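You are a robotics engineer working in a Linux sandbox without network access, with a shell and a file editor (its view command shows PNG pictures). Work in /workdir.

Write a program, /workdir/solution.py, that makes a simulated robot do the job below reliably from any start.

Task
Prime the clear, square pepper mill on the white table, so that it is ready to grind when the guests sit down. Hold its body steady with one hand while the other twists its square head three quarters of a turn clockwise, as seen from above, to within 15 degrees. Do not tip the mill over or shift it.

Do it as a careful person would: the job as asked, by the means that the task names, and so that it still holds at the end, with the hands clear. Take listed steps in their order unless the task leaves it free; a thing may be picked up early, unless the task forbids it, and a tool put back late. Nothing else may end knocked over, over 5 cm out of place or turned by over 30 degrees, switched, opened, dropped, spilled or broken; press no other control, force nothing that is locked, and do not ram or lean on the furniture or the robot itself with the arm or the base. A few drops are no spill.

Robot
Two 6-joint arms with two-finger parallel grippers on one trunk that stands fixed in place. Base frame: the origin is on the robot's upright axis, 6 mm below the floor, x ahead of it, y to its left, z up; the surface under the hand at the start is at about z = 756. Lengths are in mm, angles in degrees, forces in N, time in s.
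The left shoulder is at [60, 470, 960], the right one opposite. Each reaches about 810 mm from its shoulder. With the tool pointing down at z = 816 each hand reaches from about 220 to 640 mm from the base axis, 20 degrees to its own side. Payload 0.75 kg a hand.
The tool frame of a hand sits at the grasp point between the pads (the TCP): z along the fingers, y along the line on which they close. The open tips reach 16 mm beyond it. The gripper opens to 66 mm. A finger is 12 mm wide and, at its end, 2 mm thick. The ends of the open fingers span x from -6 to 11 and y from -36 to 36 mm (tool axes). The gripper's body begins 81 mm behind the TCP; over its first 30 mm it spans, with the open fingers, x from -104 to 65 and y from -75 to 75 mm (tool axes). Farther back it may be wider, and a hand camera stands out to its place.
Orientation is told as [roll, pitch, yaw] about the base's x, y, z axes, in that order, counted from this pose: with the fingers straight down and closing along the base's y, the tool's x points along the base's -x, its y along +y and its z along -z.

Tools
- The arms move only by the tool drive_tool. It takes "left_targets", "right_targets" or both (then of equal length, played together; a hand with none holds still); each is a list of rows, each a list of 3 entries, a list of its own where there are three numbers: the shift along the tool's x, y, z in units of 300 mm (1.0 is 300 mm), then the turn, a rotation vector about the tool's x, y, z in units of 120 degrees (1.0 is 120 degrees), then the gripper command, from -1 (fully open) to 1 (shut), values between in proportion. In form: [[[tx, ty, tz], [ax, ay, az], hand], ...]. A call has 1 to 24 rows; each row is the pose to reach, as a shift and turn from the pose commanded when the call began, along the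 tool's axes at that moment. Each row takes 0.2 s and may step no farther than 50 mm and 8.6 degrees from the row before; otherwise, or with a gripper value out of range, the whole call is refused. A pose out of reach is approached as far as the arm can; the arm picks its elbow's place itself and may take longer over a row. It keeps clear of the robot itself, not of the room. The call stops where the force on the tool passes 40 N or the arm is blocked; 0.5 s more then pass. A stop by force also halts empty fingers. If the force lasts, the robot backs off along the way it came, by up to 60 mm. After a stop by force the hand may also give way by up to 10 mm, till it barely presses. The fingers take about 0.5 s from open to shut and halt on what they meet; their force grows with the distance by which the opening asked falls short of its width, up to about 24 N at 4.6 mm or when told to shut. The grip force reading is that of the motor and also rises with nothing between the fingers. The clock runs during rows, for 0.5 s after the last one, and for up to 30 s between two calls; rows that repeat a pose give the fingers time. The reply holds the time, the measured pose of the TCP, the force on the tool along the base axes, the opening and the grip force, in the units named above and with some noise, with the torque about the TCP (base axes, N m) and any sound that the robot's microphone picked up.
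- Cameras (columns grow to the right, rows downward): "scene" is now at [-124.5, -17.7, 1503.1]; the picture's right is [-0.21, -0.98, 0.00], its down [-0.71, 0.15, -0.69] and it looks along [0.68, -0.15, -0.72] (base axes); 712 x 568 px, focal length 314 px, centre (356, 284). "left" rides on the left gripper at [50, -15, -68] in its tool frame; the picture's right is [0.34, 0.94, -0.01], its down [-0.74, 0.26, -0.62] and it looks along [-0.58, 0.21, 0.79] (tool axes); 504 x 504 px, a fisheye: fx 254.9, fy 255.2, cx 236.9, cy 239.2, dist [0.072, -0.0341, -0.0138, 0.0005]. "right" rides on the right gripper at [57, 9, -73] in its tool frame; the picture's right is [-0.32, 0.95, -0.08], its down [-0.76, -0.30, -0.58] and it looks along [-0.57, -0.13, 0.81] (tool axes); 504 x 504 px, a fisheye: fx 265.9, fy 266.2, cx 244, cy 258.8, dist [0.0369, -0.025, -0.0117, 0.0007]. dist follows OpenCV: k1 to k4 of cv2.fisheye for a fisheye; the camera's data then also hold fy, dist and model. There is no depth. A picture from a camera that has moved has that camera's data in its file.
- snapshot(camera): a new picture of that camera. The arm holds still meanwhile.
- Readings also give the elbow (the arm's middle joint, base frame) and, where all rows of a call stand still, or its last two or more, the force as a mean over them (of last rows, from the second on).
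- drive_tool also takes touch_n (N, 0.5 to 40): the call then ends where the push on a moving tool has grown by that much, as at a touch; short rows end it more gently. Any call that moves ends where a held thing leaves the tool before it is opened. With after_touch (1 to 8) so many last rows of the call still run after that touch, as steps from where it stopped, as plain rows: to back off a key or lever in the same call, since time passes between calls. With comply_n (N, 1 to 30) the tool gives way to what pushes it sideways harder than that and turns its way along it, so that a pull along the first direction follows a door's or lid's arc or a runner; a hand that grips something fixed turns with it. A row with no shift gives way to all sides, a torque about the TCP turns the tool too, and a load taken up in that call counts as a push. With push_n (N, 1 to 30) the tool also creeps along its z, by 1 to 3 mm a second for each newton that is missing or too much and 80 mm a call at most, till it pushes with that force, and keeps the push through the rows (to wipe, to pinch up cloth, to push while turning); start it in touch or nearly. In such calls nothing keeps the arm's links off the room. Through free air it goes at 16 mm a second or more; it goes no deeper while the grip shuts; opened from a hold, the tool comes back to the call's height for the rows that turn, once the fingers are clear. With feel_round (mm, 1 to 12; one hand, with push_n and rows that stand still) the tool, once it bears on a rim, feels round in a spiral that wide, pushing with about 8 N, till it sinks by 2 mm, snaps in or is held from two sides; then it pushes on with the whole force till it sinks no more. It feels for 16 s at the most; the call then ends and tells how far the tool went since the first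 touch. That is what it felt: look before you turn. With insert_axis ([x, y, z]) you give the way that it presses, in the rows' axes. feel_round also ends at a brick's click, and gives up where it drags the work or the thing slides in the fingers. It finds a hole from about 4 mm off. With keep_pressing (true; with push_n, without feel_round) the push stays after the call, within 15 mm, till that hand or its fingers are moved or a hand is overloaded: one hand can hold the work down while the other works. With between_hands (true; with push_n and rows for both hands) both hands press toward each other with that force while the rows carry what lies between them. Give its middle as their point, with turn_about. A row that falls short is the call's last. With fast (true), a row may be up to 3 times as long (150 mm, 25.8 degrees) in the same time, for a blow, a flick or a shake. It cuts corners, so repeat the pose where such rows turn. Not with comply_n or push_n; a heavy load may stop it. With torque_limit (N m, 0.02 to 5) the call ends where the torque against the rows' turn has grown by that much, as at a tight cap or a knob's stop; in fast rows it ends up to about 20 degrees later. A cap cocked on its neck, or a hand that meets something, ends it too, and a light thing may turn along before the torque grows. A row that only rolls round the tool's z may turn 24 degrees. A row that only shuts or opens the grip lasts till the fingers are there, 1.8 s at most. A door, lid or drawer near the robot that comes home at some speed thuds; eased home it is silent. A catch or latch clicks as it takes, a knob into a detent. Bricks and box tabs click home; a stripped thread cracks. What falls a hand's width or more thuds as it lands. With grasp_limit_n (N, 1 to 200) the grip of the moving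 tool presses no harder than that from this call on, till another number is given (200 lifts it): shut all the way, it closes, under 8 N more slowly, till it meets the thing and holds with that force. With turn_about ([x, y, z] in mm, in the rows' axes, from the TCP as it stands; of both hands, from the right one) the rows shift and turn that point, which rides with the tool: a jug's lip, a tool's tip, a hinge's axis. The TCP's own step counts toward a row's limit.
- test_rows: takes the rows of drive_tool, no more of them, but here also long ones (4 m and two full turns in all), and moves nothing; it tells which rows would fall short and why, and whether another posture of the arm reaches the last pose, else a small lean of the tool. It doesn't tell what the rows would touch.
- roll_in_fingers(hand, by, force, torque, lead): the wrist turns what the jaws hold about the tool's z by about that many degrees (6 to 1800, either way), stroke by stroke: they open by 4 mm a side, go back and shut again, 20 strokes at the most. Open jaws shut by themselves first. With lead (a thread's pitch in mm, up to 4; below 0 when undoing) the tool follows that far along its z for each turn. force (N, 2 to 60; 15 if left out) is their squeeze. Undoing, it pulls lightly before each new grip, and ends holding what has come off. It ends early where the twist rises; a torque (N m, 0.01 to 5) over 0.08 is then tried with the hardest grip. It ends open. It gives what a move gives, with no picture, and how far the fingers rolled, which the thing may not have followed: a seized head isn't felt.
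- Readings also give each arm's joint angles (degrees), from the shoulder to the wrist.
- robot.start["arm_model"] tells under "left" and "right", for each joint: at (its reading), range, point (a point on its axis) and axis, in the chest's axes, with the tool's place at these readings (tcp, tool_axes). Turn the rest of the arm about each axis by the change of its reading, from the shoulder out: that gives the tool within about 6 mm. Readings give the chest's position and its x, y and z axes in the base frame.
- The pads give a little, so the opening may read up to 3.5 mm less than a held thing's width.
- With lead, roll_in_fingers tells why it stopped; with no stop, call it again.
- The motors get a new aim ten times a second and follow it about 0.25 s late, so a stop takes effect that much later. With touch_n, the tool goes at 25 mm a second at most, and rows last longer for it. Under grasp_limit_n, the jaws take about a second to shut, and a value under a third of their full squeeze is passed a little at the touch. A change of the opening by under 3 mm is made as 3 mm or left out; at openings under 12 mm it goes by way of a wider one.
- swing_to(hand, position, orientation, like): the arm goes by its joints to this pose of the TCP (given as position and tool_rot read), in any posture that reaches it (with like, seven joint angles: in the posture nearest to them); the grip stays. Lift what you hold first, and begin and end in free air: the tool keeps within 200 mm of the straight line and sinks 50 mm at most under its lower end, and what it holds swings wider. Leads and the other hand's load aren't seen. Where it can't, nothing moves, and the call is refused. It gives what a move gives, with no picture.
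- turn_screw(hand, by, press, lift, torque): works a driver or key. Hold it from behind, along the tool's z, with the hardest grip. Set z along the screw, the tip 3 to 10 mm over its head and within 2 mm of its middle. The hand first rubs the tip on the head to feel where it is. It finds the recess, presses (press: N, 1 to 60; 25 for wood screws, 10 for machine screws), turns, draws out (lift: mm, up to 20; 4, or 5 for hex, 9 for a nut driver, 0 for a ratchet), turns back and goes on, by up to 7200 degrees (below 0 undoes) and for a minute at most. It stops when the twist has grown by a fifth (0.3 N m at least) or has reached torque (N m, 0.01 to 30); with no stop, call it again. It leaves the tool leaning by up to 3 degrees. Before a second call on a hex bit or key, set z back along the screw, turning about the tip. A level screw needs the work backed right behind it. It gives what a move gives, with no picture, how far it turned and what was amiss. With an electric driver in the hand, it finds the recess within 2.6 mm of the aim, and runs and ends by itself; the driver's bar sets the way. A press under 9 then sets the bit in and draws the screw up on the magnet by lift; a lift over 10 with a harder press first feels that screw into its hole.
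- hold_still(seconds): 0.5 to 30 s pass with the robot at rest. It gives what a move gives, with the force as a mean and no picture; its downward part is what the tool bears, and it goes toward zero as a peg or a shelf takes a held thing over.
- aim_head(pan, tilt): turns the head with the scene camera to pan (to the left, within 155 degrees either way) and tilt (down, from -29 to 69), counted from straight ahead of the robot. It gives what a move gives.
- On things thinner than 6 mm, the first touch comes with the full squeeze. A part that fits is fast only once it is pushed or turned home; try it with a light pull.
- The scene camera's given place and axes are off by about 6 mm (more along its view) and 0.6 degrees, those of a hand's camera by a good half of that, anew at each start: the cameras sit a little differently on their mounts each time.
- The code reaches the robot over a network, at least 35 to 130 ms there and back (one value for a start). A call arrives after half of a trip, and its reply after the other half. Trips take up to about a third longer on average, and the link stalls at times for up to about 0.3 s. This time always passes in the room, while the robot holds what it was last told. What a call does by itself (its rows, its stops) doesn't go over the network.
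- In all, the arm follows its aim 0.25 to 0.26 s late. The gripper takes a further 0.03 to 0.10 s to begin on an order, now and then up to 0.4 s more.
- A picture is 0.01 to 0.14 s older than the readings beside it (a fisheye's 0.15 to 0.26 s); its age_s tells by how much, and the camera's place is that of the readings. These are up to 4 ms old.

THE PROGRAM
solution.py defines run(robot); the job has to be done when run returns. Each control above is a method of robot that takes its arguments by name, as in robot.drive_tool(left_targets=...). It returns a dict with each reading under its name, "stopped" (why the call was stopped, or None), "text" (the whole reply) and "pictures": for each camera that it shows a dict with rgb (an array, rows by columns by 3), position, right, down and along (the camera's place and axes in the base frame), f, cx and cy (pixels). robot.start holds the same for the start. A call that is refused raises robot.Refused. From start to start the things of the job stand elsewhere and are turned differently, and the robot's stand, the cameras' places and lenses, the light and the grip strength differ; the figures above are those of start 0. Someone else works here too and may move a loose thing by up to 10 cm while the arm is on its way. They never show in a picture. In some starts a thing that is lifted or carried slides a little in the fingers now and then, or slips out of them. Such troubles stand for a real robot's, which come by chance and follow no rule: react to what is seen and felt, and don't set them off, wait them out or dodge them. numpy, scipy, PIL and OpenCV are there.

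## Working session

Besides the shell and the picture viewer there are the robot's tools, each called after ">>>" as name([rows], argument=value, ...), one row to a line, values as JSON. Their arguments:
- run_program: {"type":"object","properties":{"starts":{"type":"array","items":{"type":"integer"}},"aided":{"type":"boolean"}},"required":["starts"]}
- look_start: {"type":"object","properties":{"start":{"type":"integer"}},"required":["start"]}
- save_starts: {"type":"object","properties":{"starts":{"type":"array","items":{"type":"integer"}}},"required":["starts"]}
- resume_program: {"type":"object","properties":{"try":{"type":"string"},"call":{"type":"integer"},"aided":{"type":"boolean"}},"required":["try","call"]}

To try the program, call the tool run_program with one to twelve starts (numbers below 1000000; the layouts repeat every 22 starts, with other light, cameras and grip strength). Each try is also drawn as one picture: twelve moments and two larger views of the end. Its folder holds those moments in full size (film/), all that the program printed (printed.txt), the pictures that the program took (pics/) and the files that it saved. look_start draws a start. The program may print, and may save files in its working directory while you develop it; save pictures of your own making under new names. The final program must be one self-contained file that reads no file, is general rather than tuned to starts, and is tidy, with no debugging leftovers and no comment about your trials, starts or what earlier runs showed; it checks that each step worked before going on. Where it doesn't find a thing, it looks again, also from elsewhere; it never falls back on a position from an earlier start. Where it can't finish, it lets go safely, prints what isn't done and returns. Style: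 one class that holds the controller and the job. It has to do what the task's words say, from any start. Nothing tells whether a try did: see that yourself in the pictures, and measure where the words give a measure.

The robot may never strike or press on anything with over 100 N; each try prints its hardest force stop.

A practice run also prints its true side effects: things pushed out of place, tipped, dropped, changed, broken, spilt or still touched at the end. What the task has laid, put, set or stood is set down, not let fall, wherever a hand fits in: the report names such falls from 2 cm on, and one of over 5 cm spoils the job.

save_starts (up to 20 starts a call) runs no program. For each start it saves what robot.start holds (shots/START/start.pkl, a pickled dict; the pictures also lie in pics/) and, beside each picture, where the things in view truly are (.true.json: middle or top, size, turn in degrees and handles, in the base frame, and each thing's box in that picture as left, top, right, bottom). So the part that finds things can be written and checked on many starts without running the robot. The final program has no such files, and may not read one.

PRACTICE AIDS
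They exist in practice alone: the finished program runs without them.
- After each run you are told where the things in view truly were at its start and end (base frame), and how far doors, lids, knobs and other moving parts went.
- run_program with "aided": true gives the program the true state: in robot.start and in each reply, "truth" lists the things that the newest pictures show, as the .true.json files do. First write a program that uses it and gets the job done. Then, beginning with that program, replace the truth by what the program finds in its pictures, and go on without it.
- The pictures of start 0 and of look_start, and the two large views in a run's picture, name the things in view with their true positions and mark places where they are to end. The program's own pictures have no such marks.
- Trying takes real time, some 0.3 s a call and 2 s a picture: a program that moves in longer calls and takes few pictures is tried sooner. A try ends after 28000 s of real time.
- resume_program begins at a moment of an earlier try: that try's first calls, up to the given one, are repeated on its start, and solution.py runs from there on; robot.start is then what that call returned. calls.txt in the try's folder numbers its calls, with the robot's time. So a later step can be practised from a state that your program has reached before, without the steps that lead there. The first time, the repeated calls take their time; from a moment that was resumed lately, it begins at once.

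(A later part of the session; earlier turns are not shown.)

View /workdir/dev/v.png

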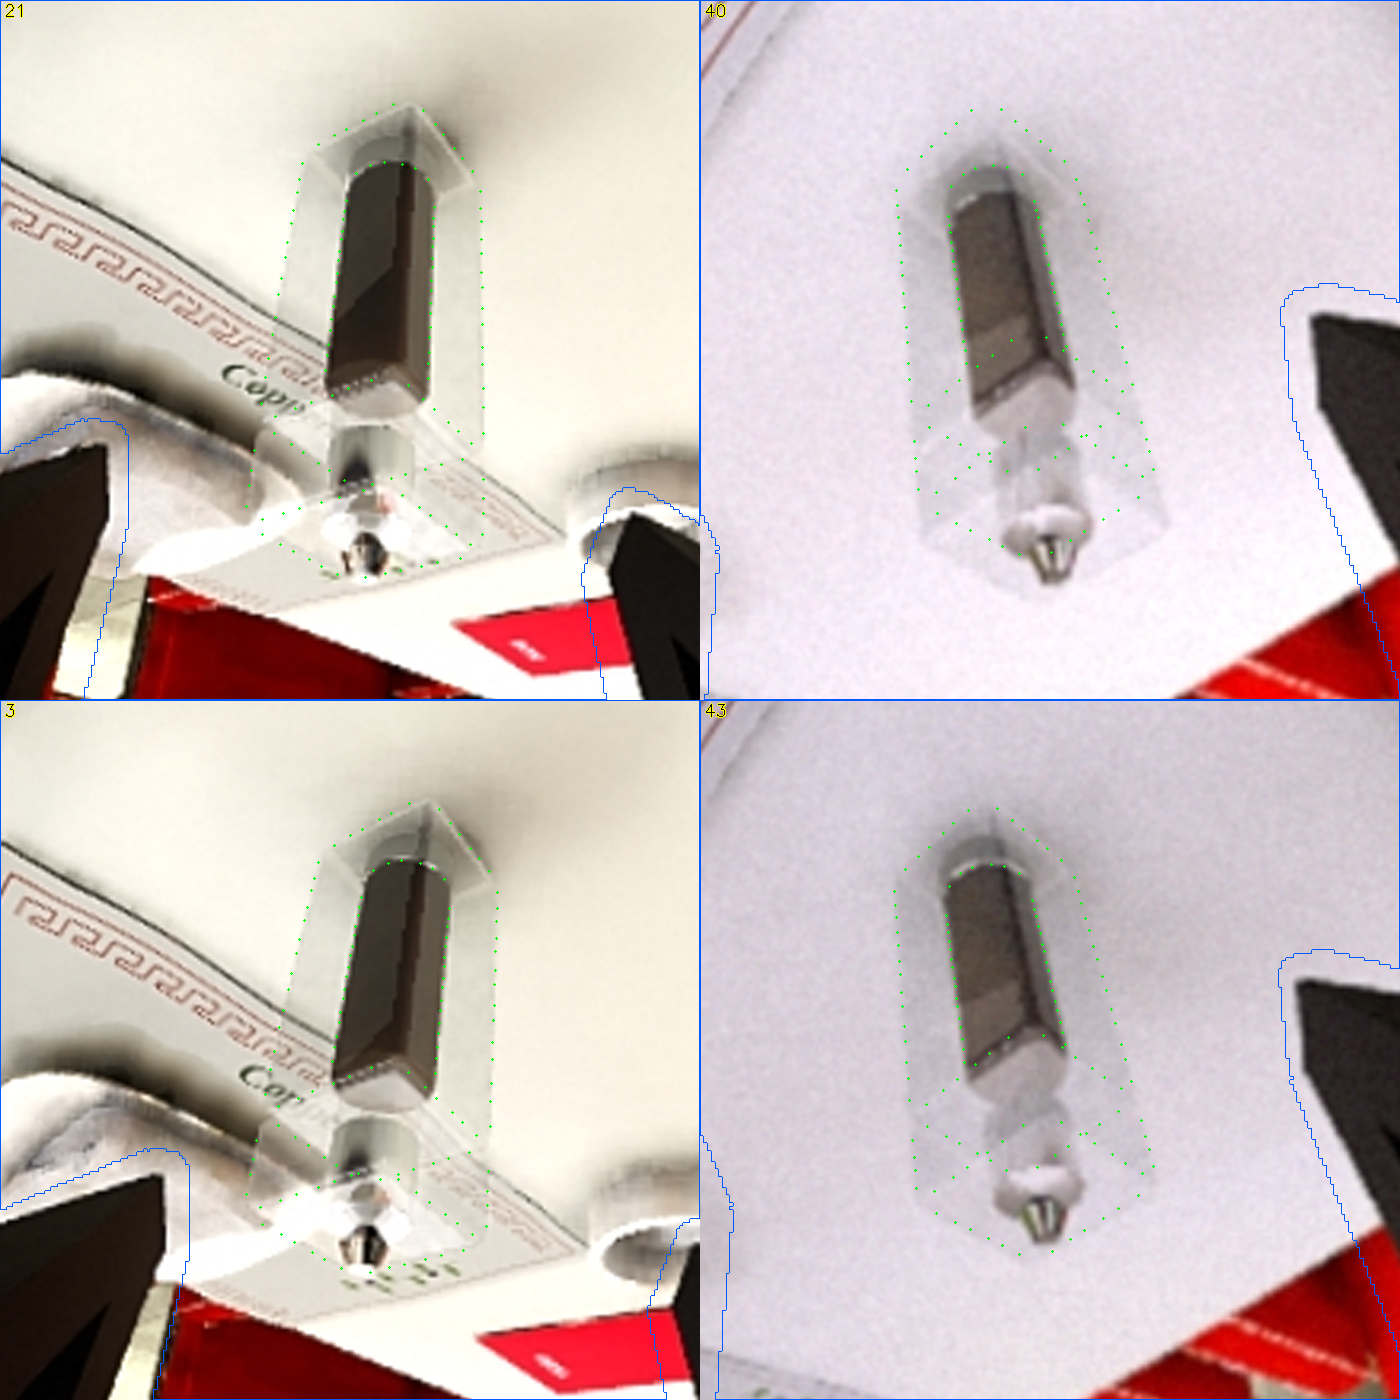

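```bash
cd /workdir && cat -n dev/main.py | sed -n 1,470p
```

```text
     1	"""Prime the square pepper mill: one hand holds its body, the other turns its head.
     2	
     3	The head is turned in strokes about the mill's axis, with a new grip for each. As the
     4	motor readings miss the hands' true places, a Kalman filter learns the arms' errors along
     5	with the mill's pose from every picture of the mill. Lengths in mm, angles in degrees.
     6	"""
     7	from itertools import product
     8	from types import SimpleNamespace
     9	
    10	import cv2
    11	import numpy as np
    12	from scipy.ndimage import gaussian_filter1d, map_coordinates
    13	from scipy.spatial import cKDTree
    14	from scipy.spatial.transform import Rotation
    15	
    16	TURN = 270.0                    # clockwise, seen from above
    17	TOLERANCE = 15.0
    18	HANDS = ("left", "right")
    19	UP = np.array([0.0, 0.0, 1.0])
    20	FINGERS_DOWN = np.diag([-1.0, 1.0, -1.0])
    21	OPEN, SHUT = -1.0, 1.0
    22	TABLE_HEIGHT = 756.0            # roughly; where the search begins
    23	
    24	# The mill, from its foot: a clear body and head, a dark core on a steel ring, a knob.
    25	HALF_WIDTH, ROUNDING = 25.0, 3.0
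    26	BODY_TOP, HEAD_BOTTOM, HEAD_TOP, KNOB_TOP = 125.0, 127.0, 158.0, 174.0
    27	CORE_RADIUS, CORE_BOTTOM, CORE_TOP = 16.0, 18.0, 108.0
    28	MIDDLE = 65.0                   # height of the point that the mill's pose refers to
    29	YAWS = np.arange(0.0, 90.0, 2.5)
    30	
    31	# The arms. A moving joint trails its command by LAG (when falling, when rising).
    32	JOINTS = [0, 1, 3, 4, 5, 6]
    33	LAG = np.array([[-0.22, -2.55, -0.7, -0.1, -0.45, -0.3], [0.15, -0.2, 0.2, 0.2, 0.0, 0.2]])
    34	FULL_MOMENT = np.array([1.0, 610.0, 360.0, 60.0, 70.0, 9.0])    # of the arm's weight, kg mm
    35	FINGER_OUTLINE = np.array([[-17.6, 37.8, -25], [-3.1, 33.8, 16], [7.5, 34, 16], [12.5, 50.5, -15]])
    36	
    37	# The filter's state: the mill's shift and turn, then for each arm the joints' zero
    38	# errors, their sag under the full moment, and the camera's shift and turn on its bracket.
    39	ARM_STATE = {"left": 6, "right": 24}
    40	ARM_MEAN = np.r_[np.zeros(6), 0, 0.6, 0.4, 0.3, 0.3, 0, np.zeros(6)]
    41	ARM_SPREAD = np.r_[1.3, 1.3, 1.3, 3.5, 2.5, 2.5, 0.01, 0.4, 0.4, 0.6, 0.6, 0.3, 3.5, 3.5, 4, 0.5, 0.5, 0.5]
    42	SAMPLES = 7                     # points along one piece of an edge
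    43	
    44	
    45	def unit(v):
    46	    return v / np.linalg.norm(v, axis=-1, keepdims=True)
    47	
    48	
    49	def rot(vector):
    50	    return cv2.Rodrigues(np.radians(np.asarray(vector, float)))[0]
    51	
    52	
    53	def rotvec(matrix):
    54	    return np.degrees(Rotation.from_matrix(matrix).as_rotvec())
    55	
    56	
    57	def wrap(angle, period=360.0):
    58	    return (angle + period / 2) % period - period / 2
    59	
    60	
    61	def bearing(v):
    62	    return np.degrees(np.arctan2(v[1], v[0]))
    63	
    64	
    65	def moved(pose, step):
    66	    """A pose (place, axes) after a shift and a turn, both along the base's axes."""
    67	    return pose[0] + step[:3], rot(step[3:6]) @ pose[1]
    68	
    69	
    70	def difference(pose, other):
    71	    return np.r_[pose[0] - other[0], rotvec(pose[1] @ other[1].T)]
    72	
    73	
    74	def block(xs, ys, zs):
    75	    return np.array([[x, y, z] for z in zs for y in ys for x in xs], float)
    76	
    77	
    78	class MillPrimer:
    79	    """The controller and the job."""
    80	
    81	    class Failed(Exception):
    82	        """The job can't be done."""
    83	
    84	    class Setback(Exception):
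    85	        """A step went wrong; the job can be taken up again."""
    86	
    87	    class Lost(Setback):
    88	        """The mill isn't where it was taken to be."""
    89	
    90	    def __init__(self, robot):
    91	        self.robot = robot
    92	        self.reading = robot.start
    93	        self.random = np.random.default_rng(0)
    94	        self.arms = {hand: self.make_arm(hand) for hand in HANDS}
    95	        self.read(robot.start)
    96	        self.anchor = self.state = self.cov = None      # the filter
    97	        self.hold = self.twist = None                   # the hands' roles
    98	        self.head_start = 0.0                           # the head's first turn on the body, anticlockwise
    99	        self.turned = 0.0                               # its turn since then, clockwise
   100	        self.touched = False
   101	
   102	    # ------------------------------------------------------------------ kinematics
   103	
   104	    def make_arm(self, hand):
   105	        start = self.robot.start
   106	        model = start["arm_model"][hand]
   107	        chest = np.array(start["chest position"])
   108	        place, axes = self.read_pose(hand)
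   109	        return SimpleNamespace(
   110	            at=np.array(model["at"])[JOINTS], limits=np.array(model["range"])[JOINTS],
   111	            points=np.array(model["point"])[JOINTS] + chest, axes=unit(np.array(model["axis"])[JOINTS]),
   112	            tool=(place, axes), camera=axes.T @ (start["pictures"][hand]["position"] - place),
   113	            q=np.array(model["at"])[JOINTS], command=(place, axes), grip=OPEN, close_by=False,
   114	            lags=LAG.copy(), lag=LAG.mean(0))
   115	
   116	    def read_pose(self, hand):
   117	        turn = Rotation.from_euler("xyz", self.reading[hand + "_tool_rot"], degrees=True)
   118	        return np.array(self.reading[hand + "_position"], float), turn.as_matrix() @ FINGERS_DOWN
   119	
   120	    def read(self, reply):
   121	        """Take in a reply. The tool's pose tells the joints more finely than their readings do."""
   122	        self.reading = reply
   123	        for hand, arm in self.arms.items():
   124	            rough = np.array(reply[hand + "_joint angles"], float)[JOINTS]
   125	            arm.q = rough + self.joint_step(hand, rough, self.read_pose(hand), damping=400)[0]
   126	
   127	    def chain(self, hand, q):
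   128	        """The tool's pose, and the joints' points and axes, at these joint angles."""
   129	        arm = self.arms[hand]
   130	        turn, shift, points, axes = np.eye(3), np.zeros(3), [], []
   131	        for point, axis, angle in zip(arm.points, arm.axes, q - arm.at):
   132	            points.append(turn @ point + shift)
   133	            axes.append(turn @ axis)
   134	            turn = turn @ rot(axis * angle)
   135	            shift = points[-1] - turn @ point
   136	        return (turn @ arm.tool[0] + shift, turn @ arm.tool[1]), np.array(points), np.array(axes)
   137	
   138	    def joint_step(self, hand, q, goal, damping=25):
   139	        """One damped Newton step toward a pose, and how far off that pose is."""
   140	        pose, points, axes = self.chain(hand, q)
   141	        error = difference(goal, pose) * np.repeat([1, np.radians(200)], 3)
   142	        jac = np.c_[np.cross(axes, pose[0] - points), 200 * axes].T
   143	        step = np.degrees(np.linalg.solve(jac.T @ jac + damping * np.eye(6), jac.T @ error))
   144	        return step, np.linalg.norm(error)
   145	
   146	    def true_joints(self, hand, q, state):
   147	        errors = ARM_MEAN if state is None else state[ARM_STATE[hand]:]
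   148	        (place, tool), points, axes = self.chain(hand, q)
   149	        moment = np.zeros(6)
   150	        for mass, centre, n in ((0.8, (points[1] + points[2]) / 2, 2), (0.75, (points[2] + points[4]) / 2, 3),
   151	                                (0.9, place + tool @ [-10, 0, -110], 6)):
   152	            lever = centre - points[:n]
   153	            moment[:n] += mass * (lever[:, 0] * axes[:n, 1] - lever[:, 1] * axes[:n, 0])
   154	        return q + errors[:6] + errors[6:12] * moment / FULL_MOMENT
   155	
   156	    def true_pose(self, hand):
   157	        return self.chain(hand, self.true_joints(hand, self.arms[hand].q, self.state))[0]
   158	
   159	    def joints_for(self, hand, pose, q):
   160	        """Motor angles near q that truly bring the tool to a pose; None if there are none."""
   161	        q = np.array(q, float)
   162	        for _ in range(40):
   163	            step, error = self.joint_step(hand, self.true_joints(hand, q, self.state), pose)
   164	            if error < 0.2:
   165	                limits = self.arms[hand].limits
   166	                return q if np.all((q > limits[:, 0]) & (q < limits[:, 1])) else None
   167	            q += step * min(1, 20 / np.abs(step).max())
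   168	        return None
   169	
   170	    def posture(self, hand, pose):
   171	        """Motor angles for a pose, with the elbow up and the wrist least wound up."""
   172	        arm = self.arms[hand]
   173	        wrist = pose[0] - 200 * pose[1][:, 2]
   174	        swing = wrap(bearing(wrist - arm.points[1]) - bearing(arm.points[4] - arm.points[1]))
   175	        waist = arm.at[0] + swing * arm.axes[0, 2]
   176	        found = [self.joints_for(hand, pose, [waist, 35, 80, 0, bend, 0]) for bend in (60, -60)]
   177	        found = [q for q in found if q is not None]
   178	        found += [np.r_[q[:3], wrap(q[3] + 180), -q[4], wrap(q[5] + 180)] for q in found]
   179	        if not found:
   180	            return None
   181	        return self.joints_for(hand, pose, min(found, key=lambda q: abs(q[3]) + abs(q[5])))
   182	
   183	    def slack(self, hand, q):
   184	        """How far an arm is from its full stretch."""
   185	        points = self.chain(hand, q)[1]
   186	        return np.linalg.norm(points[[2, 4, 4]] - points[[1, 2, 1]], axis=1) @ [1, 1, -1]
   187	
   188	    def hand_parts(self, hand, opening=66.0):
   189	        """The hand as convex parts of eight corners each, in its tool frame."""
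   190	        finger = np.r_[block((-24, 16), (36, 68), (-55,)), block((-4, 8), (33, 36), (16,))]
   191	        side = [finger, block((-24, 18), (36, 68), (-81, -55))]
   192	        side = [part - [0, (66 - opening) / 2, 0] for part in side]
   193	        return side + [part * [1, -1, 1] for part in side] + [
   194	            block((-26, 20), (-75, 75), (-105, -81)),
   195	            block((-35, 25), (-27, 27), (-225, -105)),
   196	            block((-65, -30), (-20, 20), (-135, -110)),
   197	            block((-22, 22), (-22, 22), (-24, 1)) @ rot([0, 25, 0]).T + [-83, 0, -104],
   198	            block((-11, 11), (-11, 11), (-20, 2)) + self.arms[hand].camera]
   199	
   200	    def hand_cloud(self, hand, spacing=8):
   201	        """Points that fill the hand, in its tool frame."""
   202	        clouds = []
   203	        for part in self.hand_parts(hand):
   204	            corners = part.reshape(2, 2, 2, 3)
   205	            counts = [int(np.abs(np.diff(corners, axis=k)).max() / spacing) + 2 for k in range(3)]
   206	            blends = [np.linspace([1, 0], [0, 1], n) for n in counts]
   207	            clouds.append(np.einsum("ai,bj,ck,ijkx->abcx", *blends, corners).reshape(-1, 3))
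   208	        return np.concatenate(clouds)
   209	
   210	    # ---------------------------------------------------------------------- motion
   211	
   212	    def send(self, hand, poses):
   213	        """Command a series of poses, in as many rows and calls as that takes; False after a stop."""
   214	        arm = self.arms[hand]
   215	        way, last = [], arm.command
   216	        for pose in poses:
   217	            step = difference(pose, last)
   218	            n = int(max(np.linalg.norm(step[:3]) / 48, np.linalg.norm(step[3:]) / 8.3)) + 1
   219	            way += [moved(last, step * k / n) for k in range(1, n + 1)]
   220	            last = pose
   221	        for first in range(0, len(way), 24):
   222	            part = way[first:first + 24]
   223	            axes = arm.command[1]
   224	            steps = [difference(pose, arm.command) for pose in part]
   225	            rows = [[(s[:3] @ axes / 300).tolist(), (s[3:] @ axes / 120).tolist(), arm.grip] for s in steps]
   226	            self.read(self.robot.drive_tool(**{hand + "_targets": rows}))
   227	            arm.command = part[-1]
   228	            if self.reading["stopped"]:
   229	                arm.command = self.read_pose(hand)
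   230	                print('STOP', self.reading['stopped'], 'slack', self.slack(hand, arm.q)) #DBG
   231	                return False
   232	        return True
   233	
   234	    def follow(self, hand, poses, retries=8):
   235	        """Take the true tool through poses, leading each joint by what its friction holds back."""
   236	        arm = self.arms[hand]
   237	        q, commands, run = arm.q, [], np.zeros(6)
   238	        for pose in poses:
   239	            goal = self.joints_for(hand, pose, q)
   240	            if goal is None:
   241	                raise self.Setback(f"the {hand} arm can't reach far enough")
   242	            step, q = goal - q, goal
   243	            run = np.where(run * step > 0, run + step, step)
   244	            edge = np.where(step > 0, arm.lags[1], arm.lags[0])
   245	            arm.lag = arm.lag + (edge - arm.lag) * np.minimum(1, np.abs(step) / 0.08)
   246	            commands.append(self.chain(hand, q + arm.lag)[0])
   247	        if not self.send(hand, commands + commands[-1:]):
   248	            # Only in a stretched arm does friction alone read as a force that stops it.
   249	            if not retries or self.slack(hand, arm.q) > 60:
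   250	                raise self.Setback(f"the {hand} arm was stopped")
   251	            here = np.argmin([np.linalg.norm(difference(pose, self.true_pose(hand))) for pose in poses])
   252	            self.follow(hand, poses[here + 1:] or poses[-1:], retries - 1)
   253	            return
   254	        dbg_move(self, hand, q, run, poses[-1]) #DBG
   255	        if arm.grip == OPEN:
   256	            for joint in np.flatnonzero(np.abs(run) > 0.15):
   257	                arm.lags[int(run[joint] > 0), joint] += 0.4 * np.clip(q[joint] - arm.q[joint], -0.6, 0.6)
   258	
   259	    def move(self, hand, goal, stride=15.0):
   260	        """Go straight to a pose."""
   261	        start = self.true_pose(hand)
   262	        step = difference(goal, start)
   263	        n = int(max(np.linalg.norm(step[:3]) / stride, np.linalg.norm(step[3:]) / 4)) + 1
   264	        self.follow(hand, [moved(start, step * k / n) for k in range(1, n + 1)])
   265	
   266	    def settle(self, hand, goal, stride=15.0):
   267	        """Go to a pose and trim what is left of the error."""
   268	        for _ in range(4):
   269	            self.move(hand, goal, stride)
   270	            error = np.abs(difference(goal, self.true_pose(hand))[:3] @ goal[1])
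   271	            if np.all(error < [2.5, 1.5, 3]):
   272	                return
   273	        if np.any(error > [9, 5, 9]):
   274	            raise self.Setback(f"the {hand} hand doesn't get to its place")
   275	
   276	    def clearance(self, hand, way):
   277	        """How near a hand comes to the mill or the other hand on a way through these joint angles."""
   278	        def points(name, qs):
   279	            cloud = self.hand_cloud(name, 25)
   280	            return np.concatenate([cloud @ axes.T + place for (place, axes), _, _ in
   281	                                   (self.chain(name, q) for q in qs)])
   282	
   283	        other = HANDS[hand == "left"]
   284	        swept = points(hand, np.linspace(way[:-1], way[1:], 9).reshape(-1, 6))
   285	        gap = cKDTree(points(other, [self.arms[other].q])).query(swept, distance_upper_bound=100)[0].min()
   286	        if self.anchor is None:
   287	            return gap
   288	        x, y, z = (swept - self.mill()[0]).T
   289	        return min(gap, np.hypot(np.maximum(np.hypot(x, y) - 35, 0), np.maximum(z + MIDDLE - KNOB_TOP, 0)).min())
   290	
   291	    def swing(self, hand, pose, like=None):
   292	        """Go by the joints to a pose in free air, by a detour where the direct way is narrow."""
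   293	        start = self.arms[hand].q
   294	        goal = self.posture(hand, pose) if like is None else self.joints_for(hand, pose, like)
   295	        if goal is None:
   296	            raise self.Setback(f"the {hand} arm can't reach far enough")
   297	        enough = min(70, self.clearance(hand, [start, start]), self.clearance(hand, [goal, goal])) - 5
   298	        way = [start, goal]
   299	        if self.clearance(hand, way) < enough:
   300	            detours = [[start, (start + goal) / 2 + [aside, -back, 0.7 * back, 0, 0, 0], goal]
   301	                       for back in (12, 24, 36) for aside in (0, 14, -14)]
   302	            way = max(detours, key=lambda detour: min(self.clearance(hand, detour), enough))
   303	        for q in way[1:]:
   304	            self.swing_joints(hand, q)
   305	
   306	    def swing_joints(self, hand, q):
   307	        arm = self.arms[hand]
   308	        lag = np.where(q > arm.q, arm.lags[1], arm.lags[0])
   309	        place, axes = self.chain(hand, q + lag)[0]
   310	        angles = Rotation.from_matrix(axes @ FINGERS_DOWN).as_euler("xyz", degrees=True)
   311	        run = q - arm.q #DBG
   312	        self.read(self.robot.swing_to(hand=hand, position=place.tolist(), orientation=angles.tolist(),
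   313	                                      like=np.insert(q + lag, 2, 0).tolist()))
   314	        arm.command, arm.lag = (place, axes), lag
   315	        dbg_move(self, hand, q, run, self.chain(hand, self.true_joints(hand, q, self.state))[0], 'swing') #DBG
   316	        if self.reading["stopped"]:
   317	            arm.command = self.read_pose(hand)
   318	            raise self.Setback(f"the {hand} arm was stopped")
   319	
   320	    def swing_both(self, poses):
   321	        """Swing each hand to its pose; first the one that is more in the other's way."""
   322	        def room(hand):
   323	            return np.linalg.norm((self.true_pose(hand)[0] - poses[HANDS[hand == "left"]][0])[:2])
   324	
   325	        for hand in sorted(HANDS, key=room):
   326	            self.swing(hand, poses[hand])
   327	
   328	    def set_grip(self, hand, grip):
   329	        """Open or shut the fingers, with each joint resting midway in its friction."""
   330	        arm = self.arms[hand]
   331	        arm.grip, arm.lag = grip, arm.lags.mean(0)
   332	        self.send(hand, [self.chain(hand, arm.q + arm.lag)[0]] * 4)
   333	        dbg_move(self, hand, arm.q, arm.q * 0, self.true_pose(hand), 'grip') #DBG
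   334	        return self.reading[hand + "_grip_width"]
   335	
   336	    # -------------------------------------------------------------------- pictures
   337	
   338	    def picture(self, camera, shot=None):
   339	        """A new picture in grey, weighted to red, in which the core stands out best."""
   340	        shot = shot or self.robot.snapshot(camera=camera)["pictures"][camera]
   341	        grey = cv2.GaussianBlur(np.asarray(shot["rgb"], np.float32) @ np.float32([0.6, 0.3, 0.1]), (0, 0), 0.6)
   342	        usable = np.zeros(grey.shape, np.uint8)
   343	        usable[3:-3, 3:-3] = 1
   344	        if shot.get("dist") is not None:
   345	            rows, cols = np.indices(grey.shape)
   346	            usable[np.hypot(cols - shot["cx"], rows - shot["cy"]) > 1.03 * shot["f"]] = 0
   347	        pic = SimpleNamespace(
   348	            camera=camera, grey=grey, log=np.log(grey + 12), usable=usable, dist=shot.get("dist"),
   349	            place=np.array(shot["position"], float), axes=np.array([shot["right"], shot["down"], shot["along"]]).T,
   350	            focal=np.array([shot["f"], shot.get("fy", shot["f"])]), centre=np.array([shot["cx"], shot["cy"]]) - 0.5)
   351	        if camera in HANDS:
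   352	            pic.q, pic.tool = self.arms[camera].q, self.read_pose(camera)
   353	        dbg_shot(self, pic, shot) #DBG
   354	        return pic
   355	
   356	    @staticmethod
   357	    def project(pic, points):
   358	        local = (points - pic.place) @ pic.axes
   359	        if pic.dist is None:
   360	            return pic.centre + pic.focal * local[..., :2] / np.maximum(local[..., 2:], 1)
   361	        radius = np.linalg.norm(local[..., :2], axis=-1, keepdims=True) + 1e-9
   362	        angle = np.arctan2(radius, local[..., 2:])
   363	        bent = angle * np.polyval(np.r_[pic.dist[::-1], 1], angle ** 2)
   364	        return pic.centre + pic.focal * local[..., :2] * bent / radius
   365	
   366	    @staticmethod
   367	    def pixel(image, at):
   368	        index = np.clip(np.rint(at), 0, [image.shape[1] - 1, image.shape[0] - 1]).astype(int)
   369	        return image[index[..., 1], index[..., 0]]
   370	
   371	    def as_seen(self, pic, pose, state):
   372	        """Where a true pose appears to be, going by the place that is given for a picture's camera."""
   373	        if pic.camera not in HANDS:
   374	            return pose
   375	        hand, mount = pic.camera, self.arms[pic.camera].camera
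   376	        bracket = state[ARM_STATE[hand] + 12:][:6]
   377	        place, axes = self.chain(hand, self.true_joints(hand, pic.q, state))[0]
   378	        turn = pic.tool[1] @ (axes @ rot(bracket[3:])).T
   379	        lens = place + axes @ (mount + bracket[:3])
   380	        return pic.tool[0] + pic.tool[1] @ mount + turn @ (pose[0] - lens), turn @ pose[1]
   381	
   382	    def mask_hands(self, pic):
   383	        """Rule out the pixels that show a hand."""
   384	        for hand in HANDS:
   385	            place, axes = self.as_seen(pic, self.true_pose(hand), self.state)
   386	            parts = self.hand_parts(hand, self.reading[hand + "_grip_width"])
   387	            for part in parts[:4] if hand == pic.camera else parts:
   388	                corners = part @ axes.T + place
   389	                if pic.camera not in (hand, "scene"):
   390	                    if ((corners.mean(0) - self.mill()[0]) * (self.mill()[0] - pic.place))[:2].sum() > 0:
   391	                        continue
   392	                points = np.linspace(corners[:4], corners[4:], 6).reshape(-1, 3)
   393	                points = points[unit(points - pic.place) @ pic.axes[:, 2] > 0.3]
   394	                if len(points) > 2:
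   395	                    hull = cv2.convexHull(np.int32(self.project(pic, points)))
   396	                    cv2.fillConvexPoly(pic.usable, hull, 0)
   397	                    cv2.polylines(pic.usable, [hull], True, 0, 7)
   398	
   399	    # ---------------------------------------------------------- fitting the outline
   400	
   401	    def core_score(self, pic, middles, axis, gap):
   402	        """How much each of these places looks like the mill's dark core, at most 0.6."""
   403	        feet = middles - MIDDLE * axis
   404	        height = ((pic.place - feet) @ axis)[:, None]
   405	        front = pic.place - feet - height * axis
   406	        distance = np.maximum(np.linalg.norm(front, axis=1, keepdims=True), 40)
   407	        front = front / distance
   408	        across = np.cross(axis, front)
   409	        slope = np.clip((height - BODY_TOP) / (distance - HALF_WIDTH), 0, 2)
   410	        dark_top = np.minimum(CORE_TOP, BODY_TOP - 27 * slope)     # seen through the head, the core is pale
   411	        cos = CORE_RADIUS / distance
   412	
   413	        def upward(point):
   414	            ray = unit(point - pic.place)
   415	            return gap * unit(axis - (ray @ axis)[:, None] * ray)
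   416	
   417	        pairs = []
   418	        for side in (-1, 1):
   419	            normal = cos * front + side * np.sqrt(1 - cos ** 2) * across
   420	            for share in np.linspace(0.06, 0.94, 8):
   421	                point = feet + (CORE_BOTTOM + share * (dark_top - CORE_BOTTOM)) * axis + CORE_RADIUS * normal
   422	                pairs.append((point - gap * normal, point + gap * normal))
   423	        for angle in (-0.5, 0, 0.5):
   424	            rim = CORE_RADIUS * (np.cos(angle) * front + np.sin(angle) * across)
   425	            low = feet + CORE_BOTTOM * axis + rim
   426	            high = feet + CORE_TOP * axis + np.where(height > CORE_TOP, -rim, rim)
   427	            dark = high - axis * np.maximum(0, CORE_TOP - BODY_TOP + 48 * slope)
   428	            pairs += [(low + upward(low), low - upward(low)), (dark - upward(dark), high + upward(high))]
   429	        at = self.project(pic, np.array(pairs))
   430	        inner, outer = self.pixel(pic.log, at).swapaxes(0, 1)
   431	        seen = self.pixel(pic.usable, at).all(1)
   432	        shade = (inner * seen).sum(0) / np.maximum(seen.sum(0), 1)
   433	        score = np.clip(outer - inner, -0.2, 0.6) - np.clip(np.abs(inner - shade) - 0.15, 0, 0.6)
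   434	        return (score * seen).sum(0) / (0.75 * seen.sum(0) + 0.25 * len(pairs))
   435	
   436	    @staticmethod
   437	    def line(start, end, pieces):
   438	        share = (np.arange(pieces * SAMPLES)[:, None] + 0.5) / (pieces * SAMPLES)
   439	        return (start + share * (end - start)).reshape(pieces, SAMPLES, 3)
   440	
   441	    def core_edges(self, eye):
   442	        """The core's outline as seen from eye, which is told from the mill's foot."""
   443	        front, distance = np.arctan2(eye[1], eye[0]), np.hypot(eye[0], eye[1])
   444	        span = np.arccos(CORE_RADIUS / distance)
   445	
   446	        def rim(angle, z):
   447	            return np.stack([CORE_RADIUS * np.cos(front + angle), CORE_RADIUS * np.sin(front + angle),
   448	                             z + 0 * angle], -1)
   449	
   450	        def arc(first, last, z):
   451	            return rim(np.linspace(first, last, 3 * SAMPLES), z).reshape(3, SAMPLES, 3)
   452	
   453	        edges = [self.line(rim(span, CORE_BOTTOM + 4), rim(span, CORE_TOP - 4), 8),
   454	                 self.line(rim(-span, CORE_TOP - 4), rim(-span, CORE_BOTTOM + 4), 8),
   455	                 arc(-0.7 * span, 0.7 * span, CORE_BOTTOM)]
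   456	        if eye[2] < CORE_TOP:
   457	            edges.append(arc(0.7 * span, -0.7 * span, CORE_TOP))
   458	        elif eye[2] < CORE_TOP + 0.3 * distance:
   459	            edges.append(arc(np.pi - 1.2, np.pi + 1.2, CORE_TOP))
   460	        return [(piece - MIDDLE * UP, 0.15) for edge in edges for piece in edge]
   461	
   462	    def box_edges(self, eye, bottom, top, turn=0.0):
   463	        """The edges of a rounded box that show from eye: pieces, each with how vague it is."""
   464	        faces = np.array([[1, 0, 0], [0, 1, 0], [-1, 0, 0], [0, -1, 0]]) @ rot(UP * turn).T
   465	        facing = faces @ eye > HALF_WIDTH
   466	        flat = HALF_WIDTH - ROUNDING
   467	        edges = []
   468	
   469	        def add(start, end, outward, pieces, on_outline):
   470	            normal = unit(np.cross(end - start, start - eye) if on_outline else outward)
```

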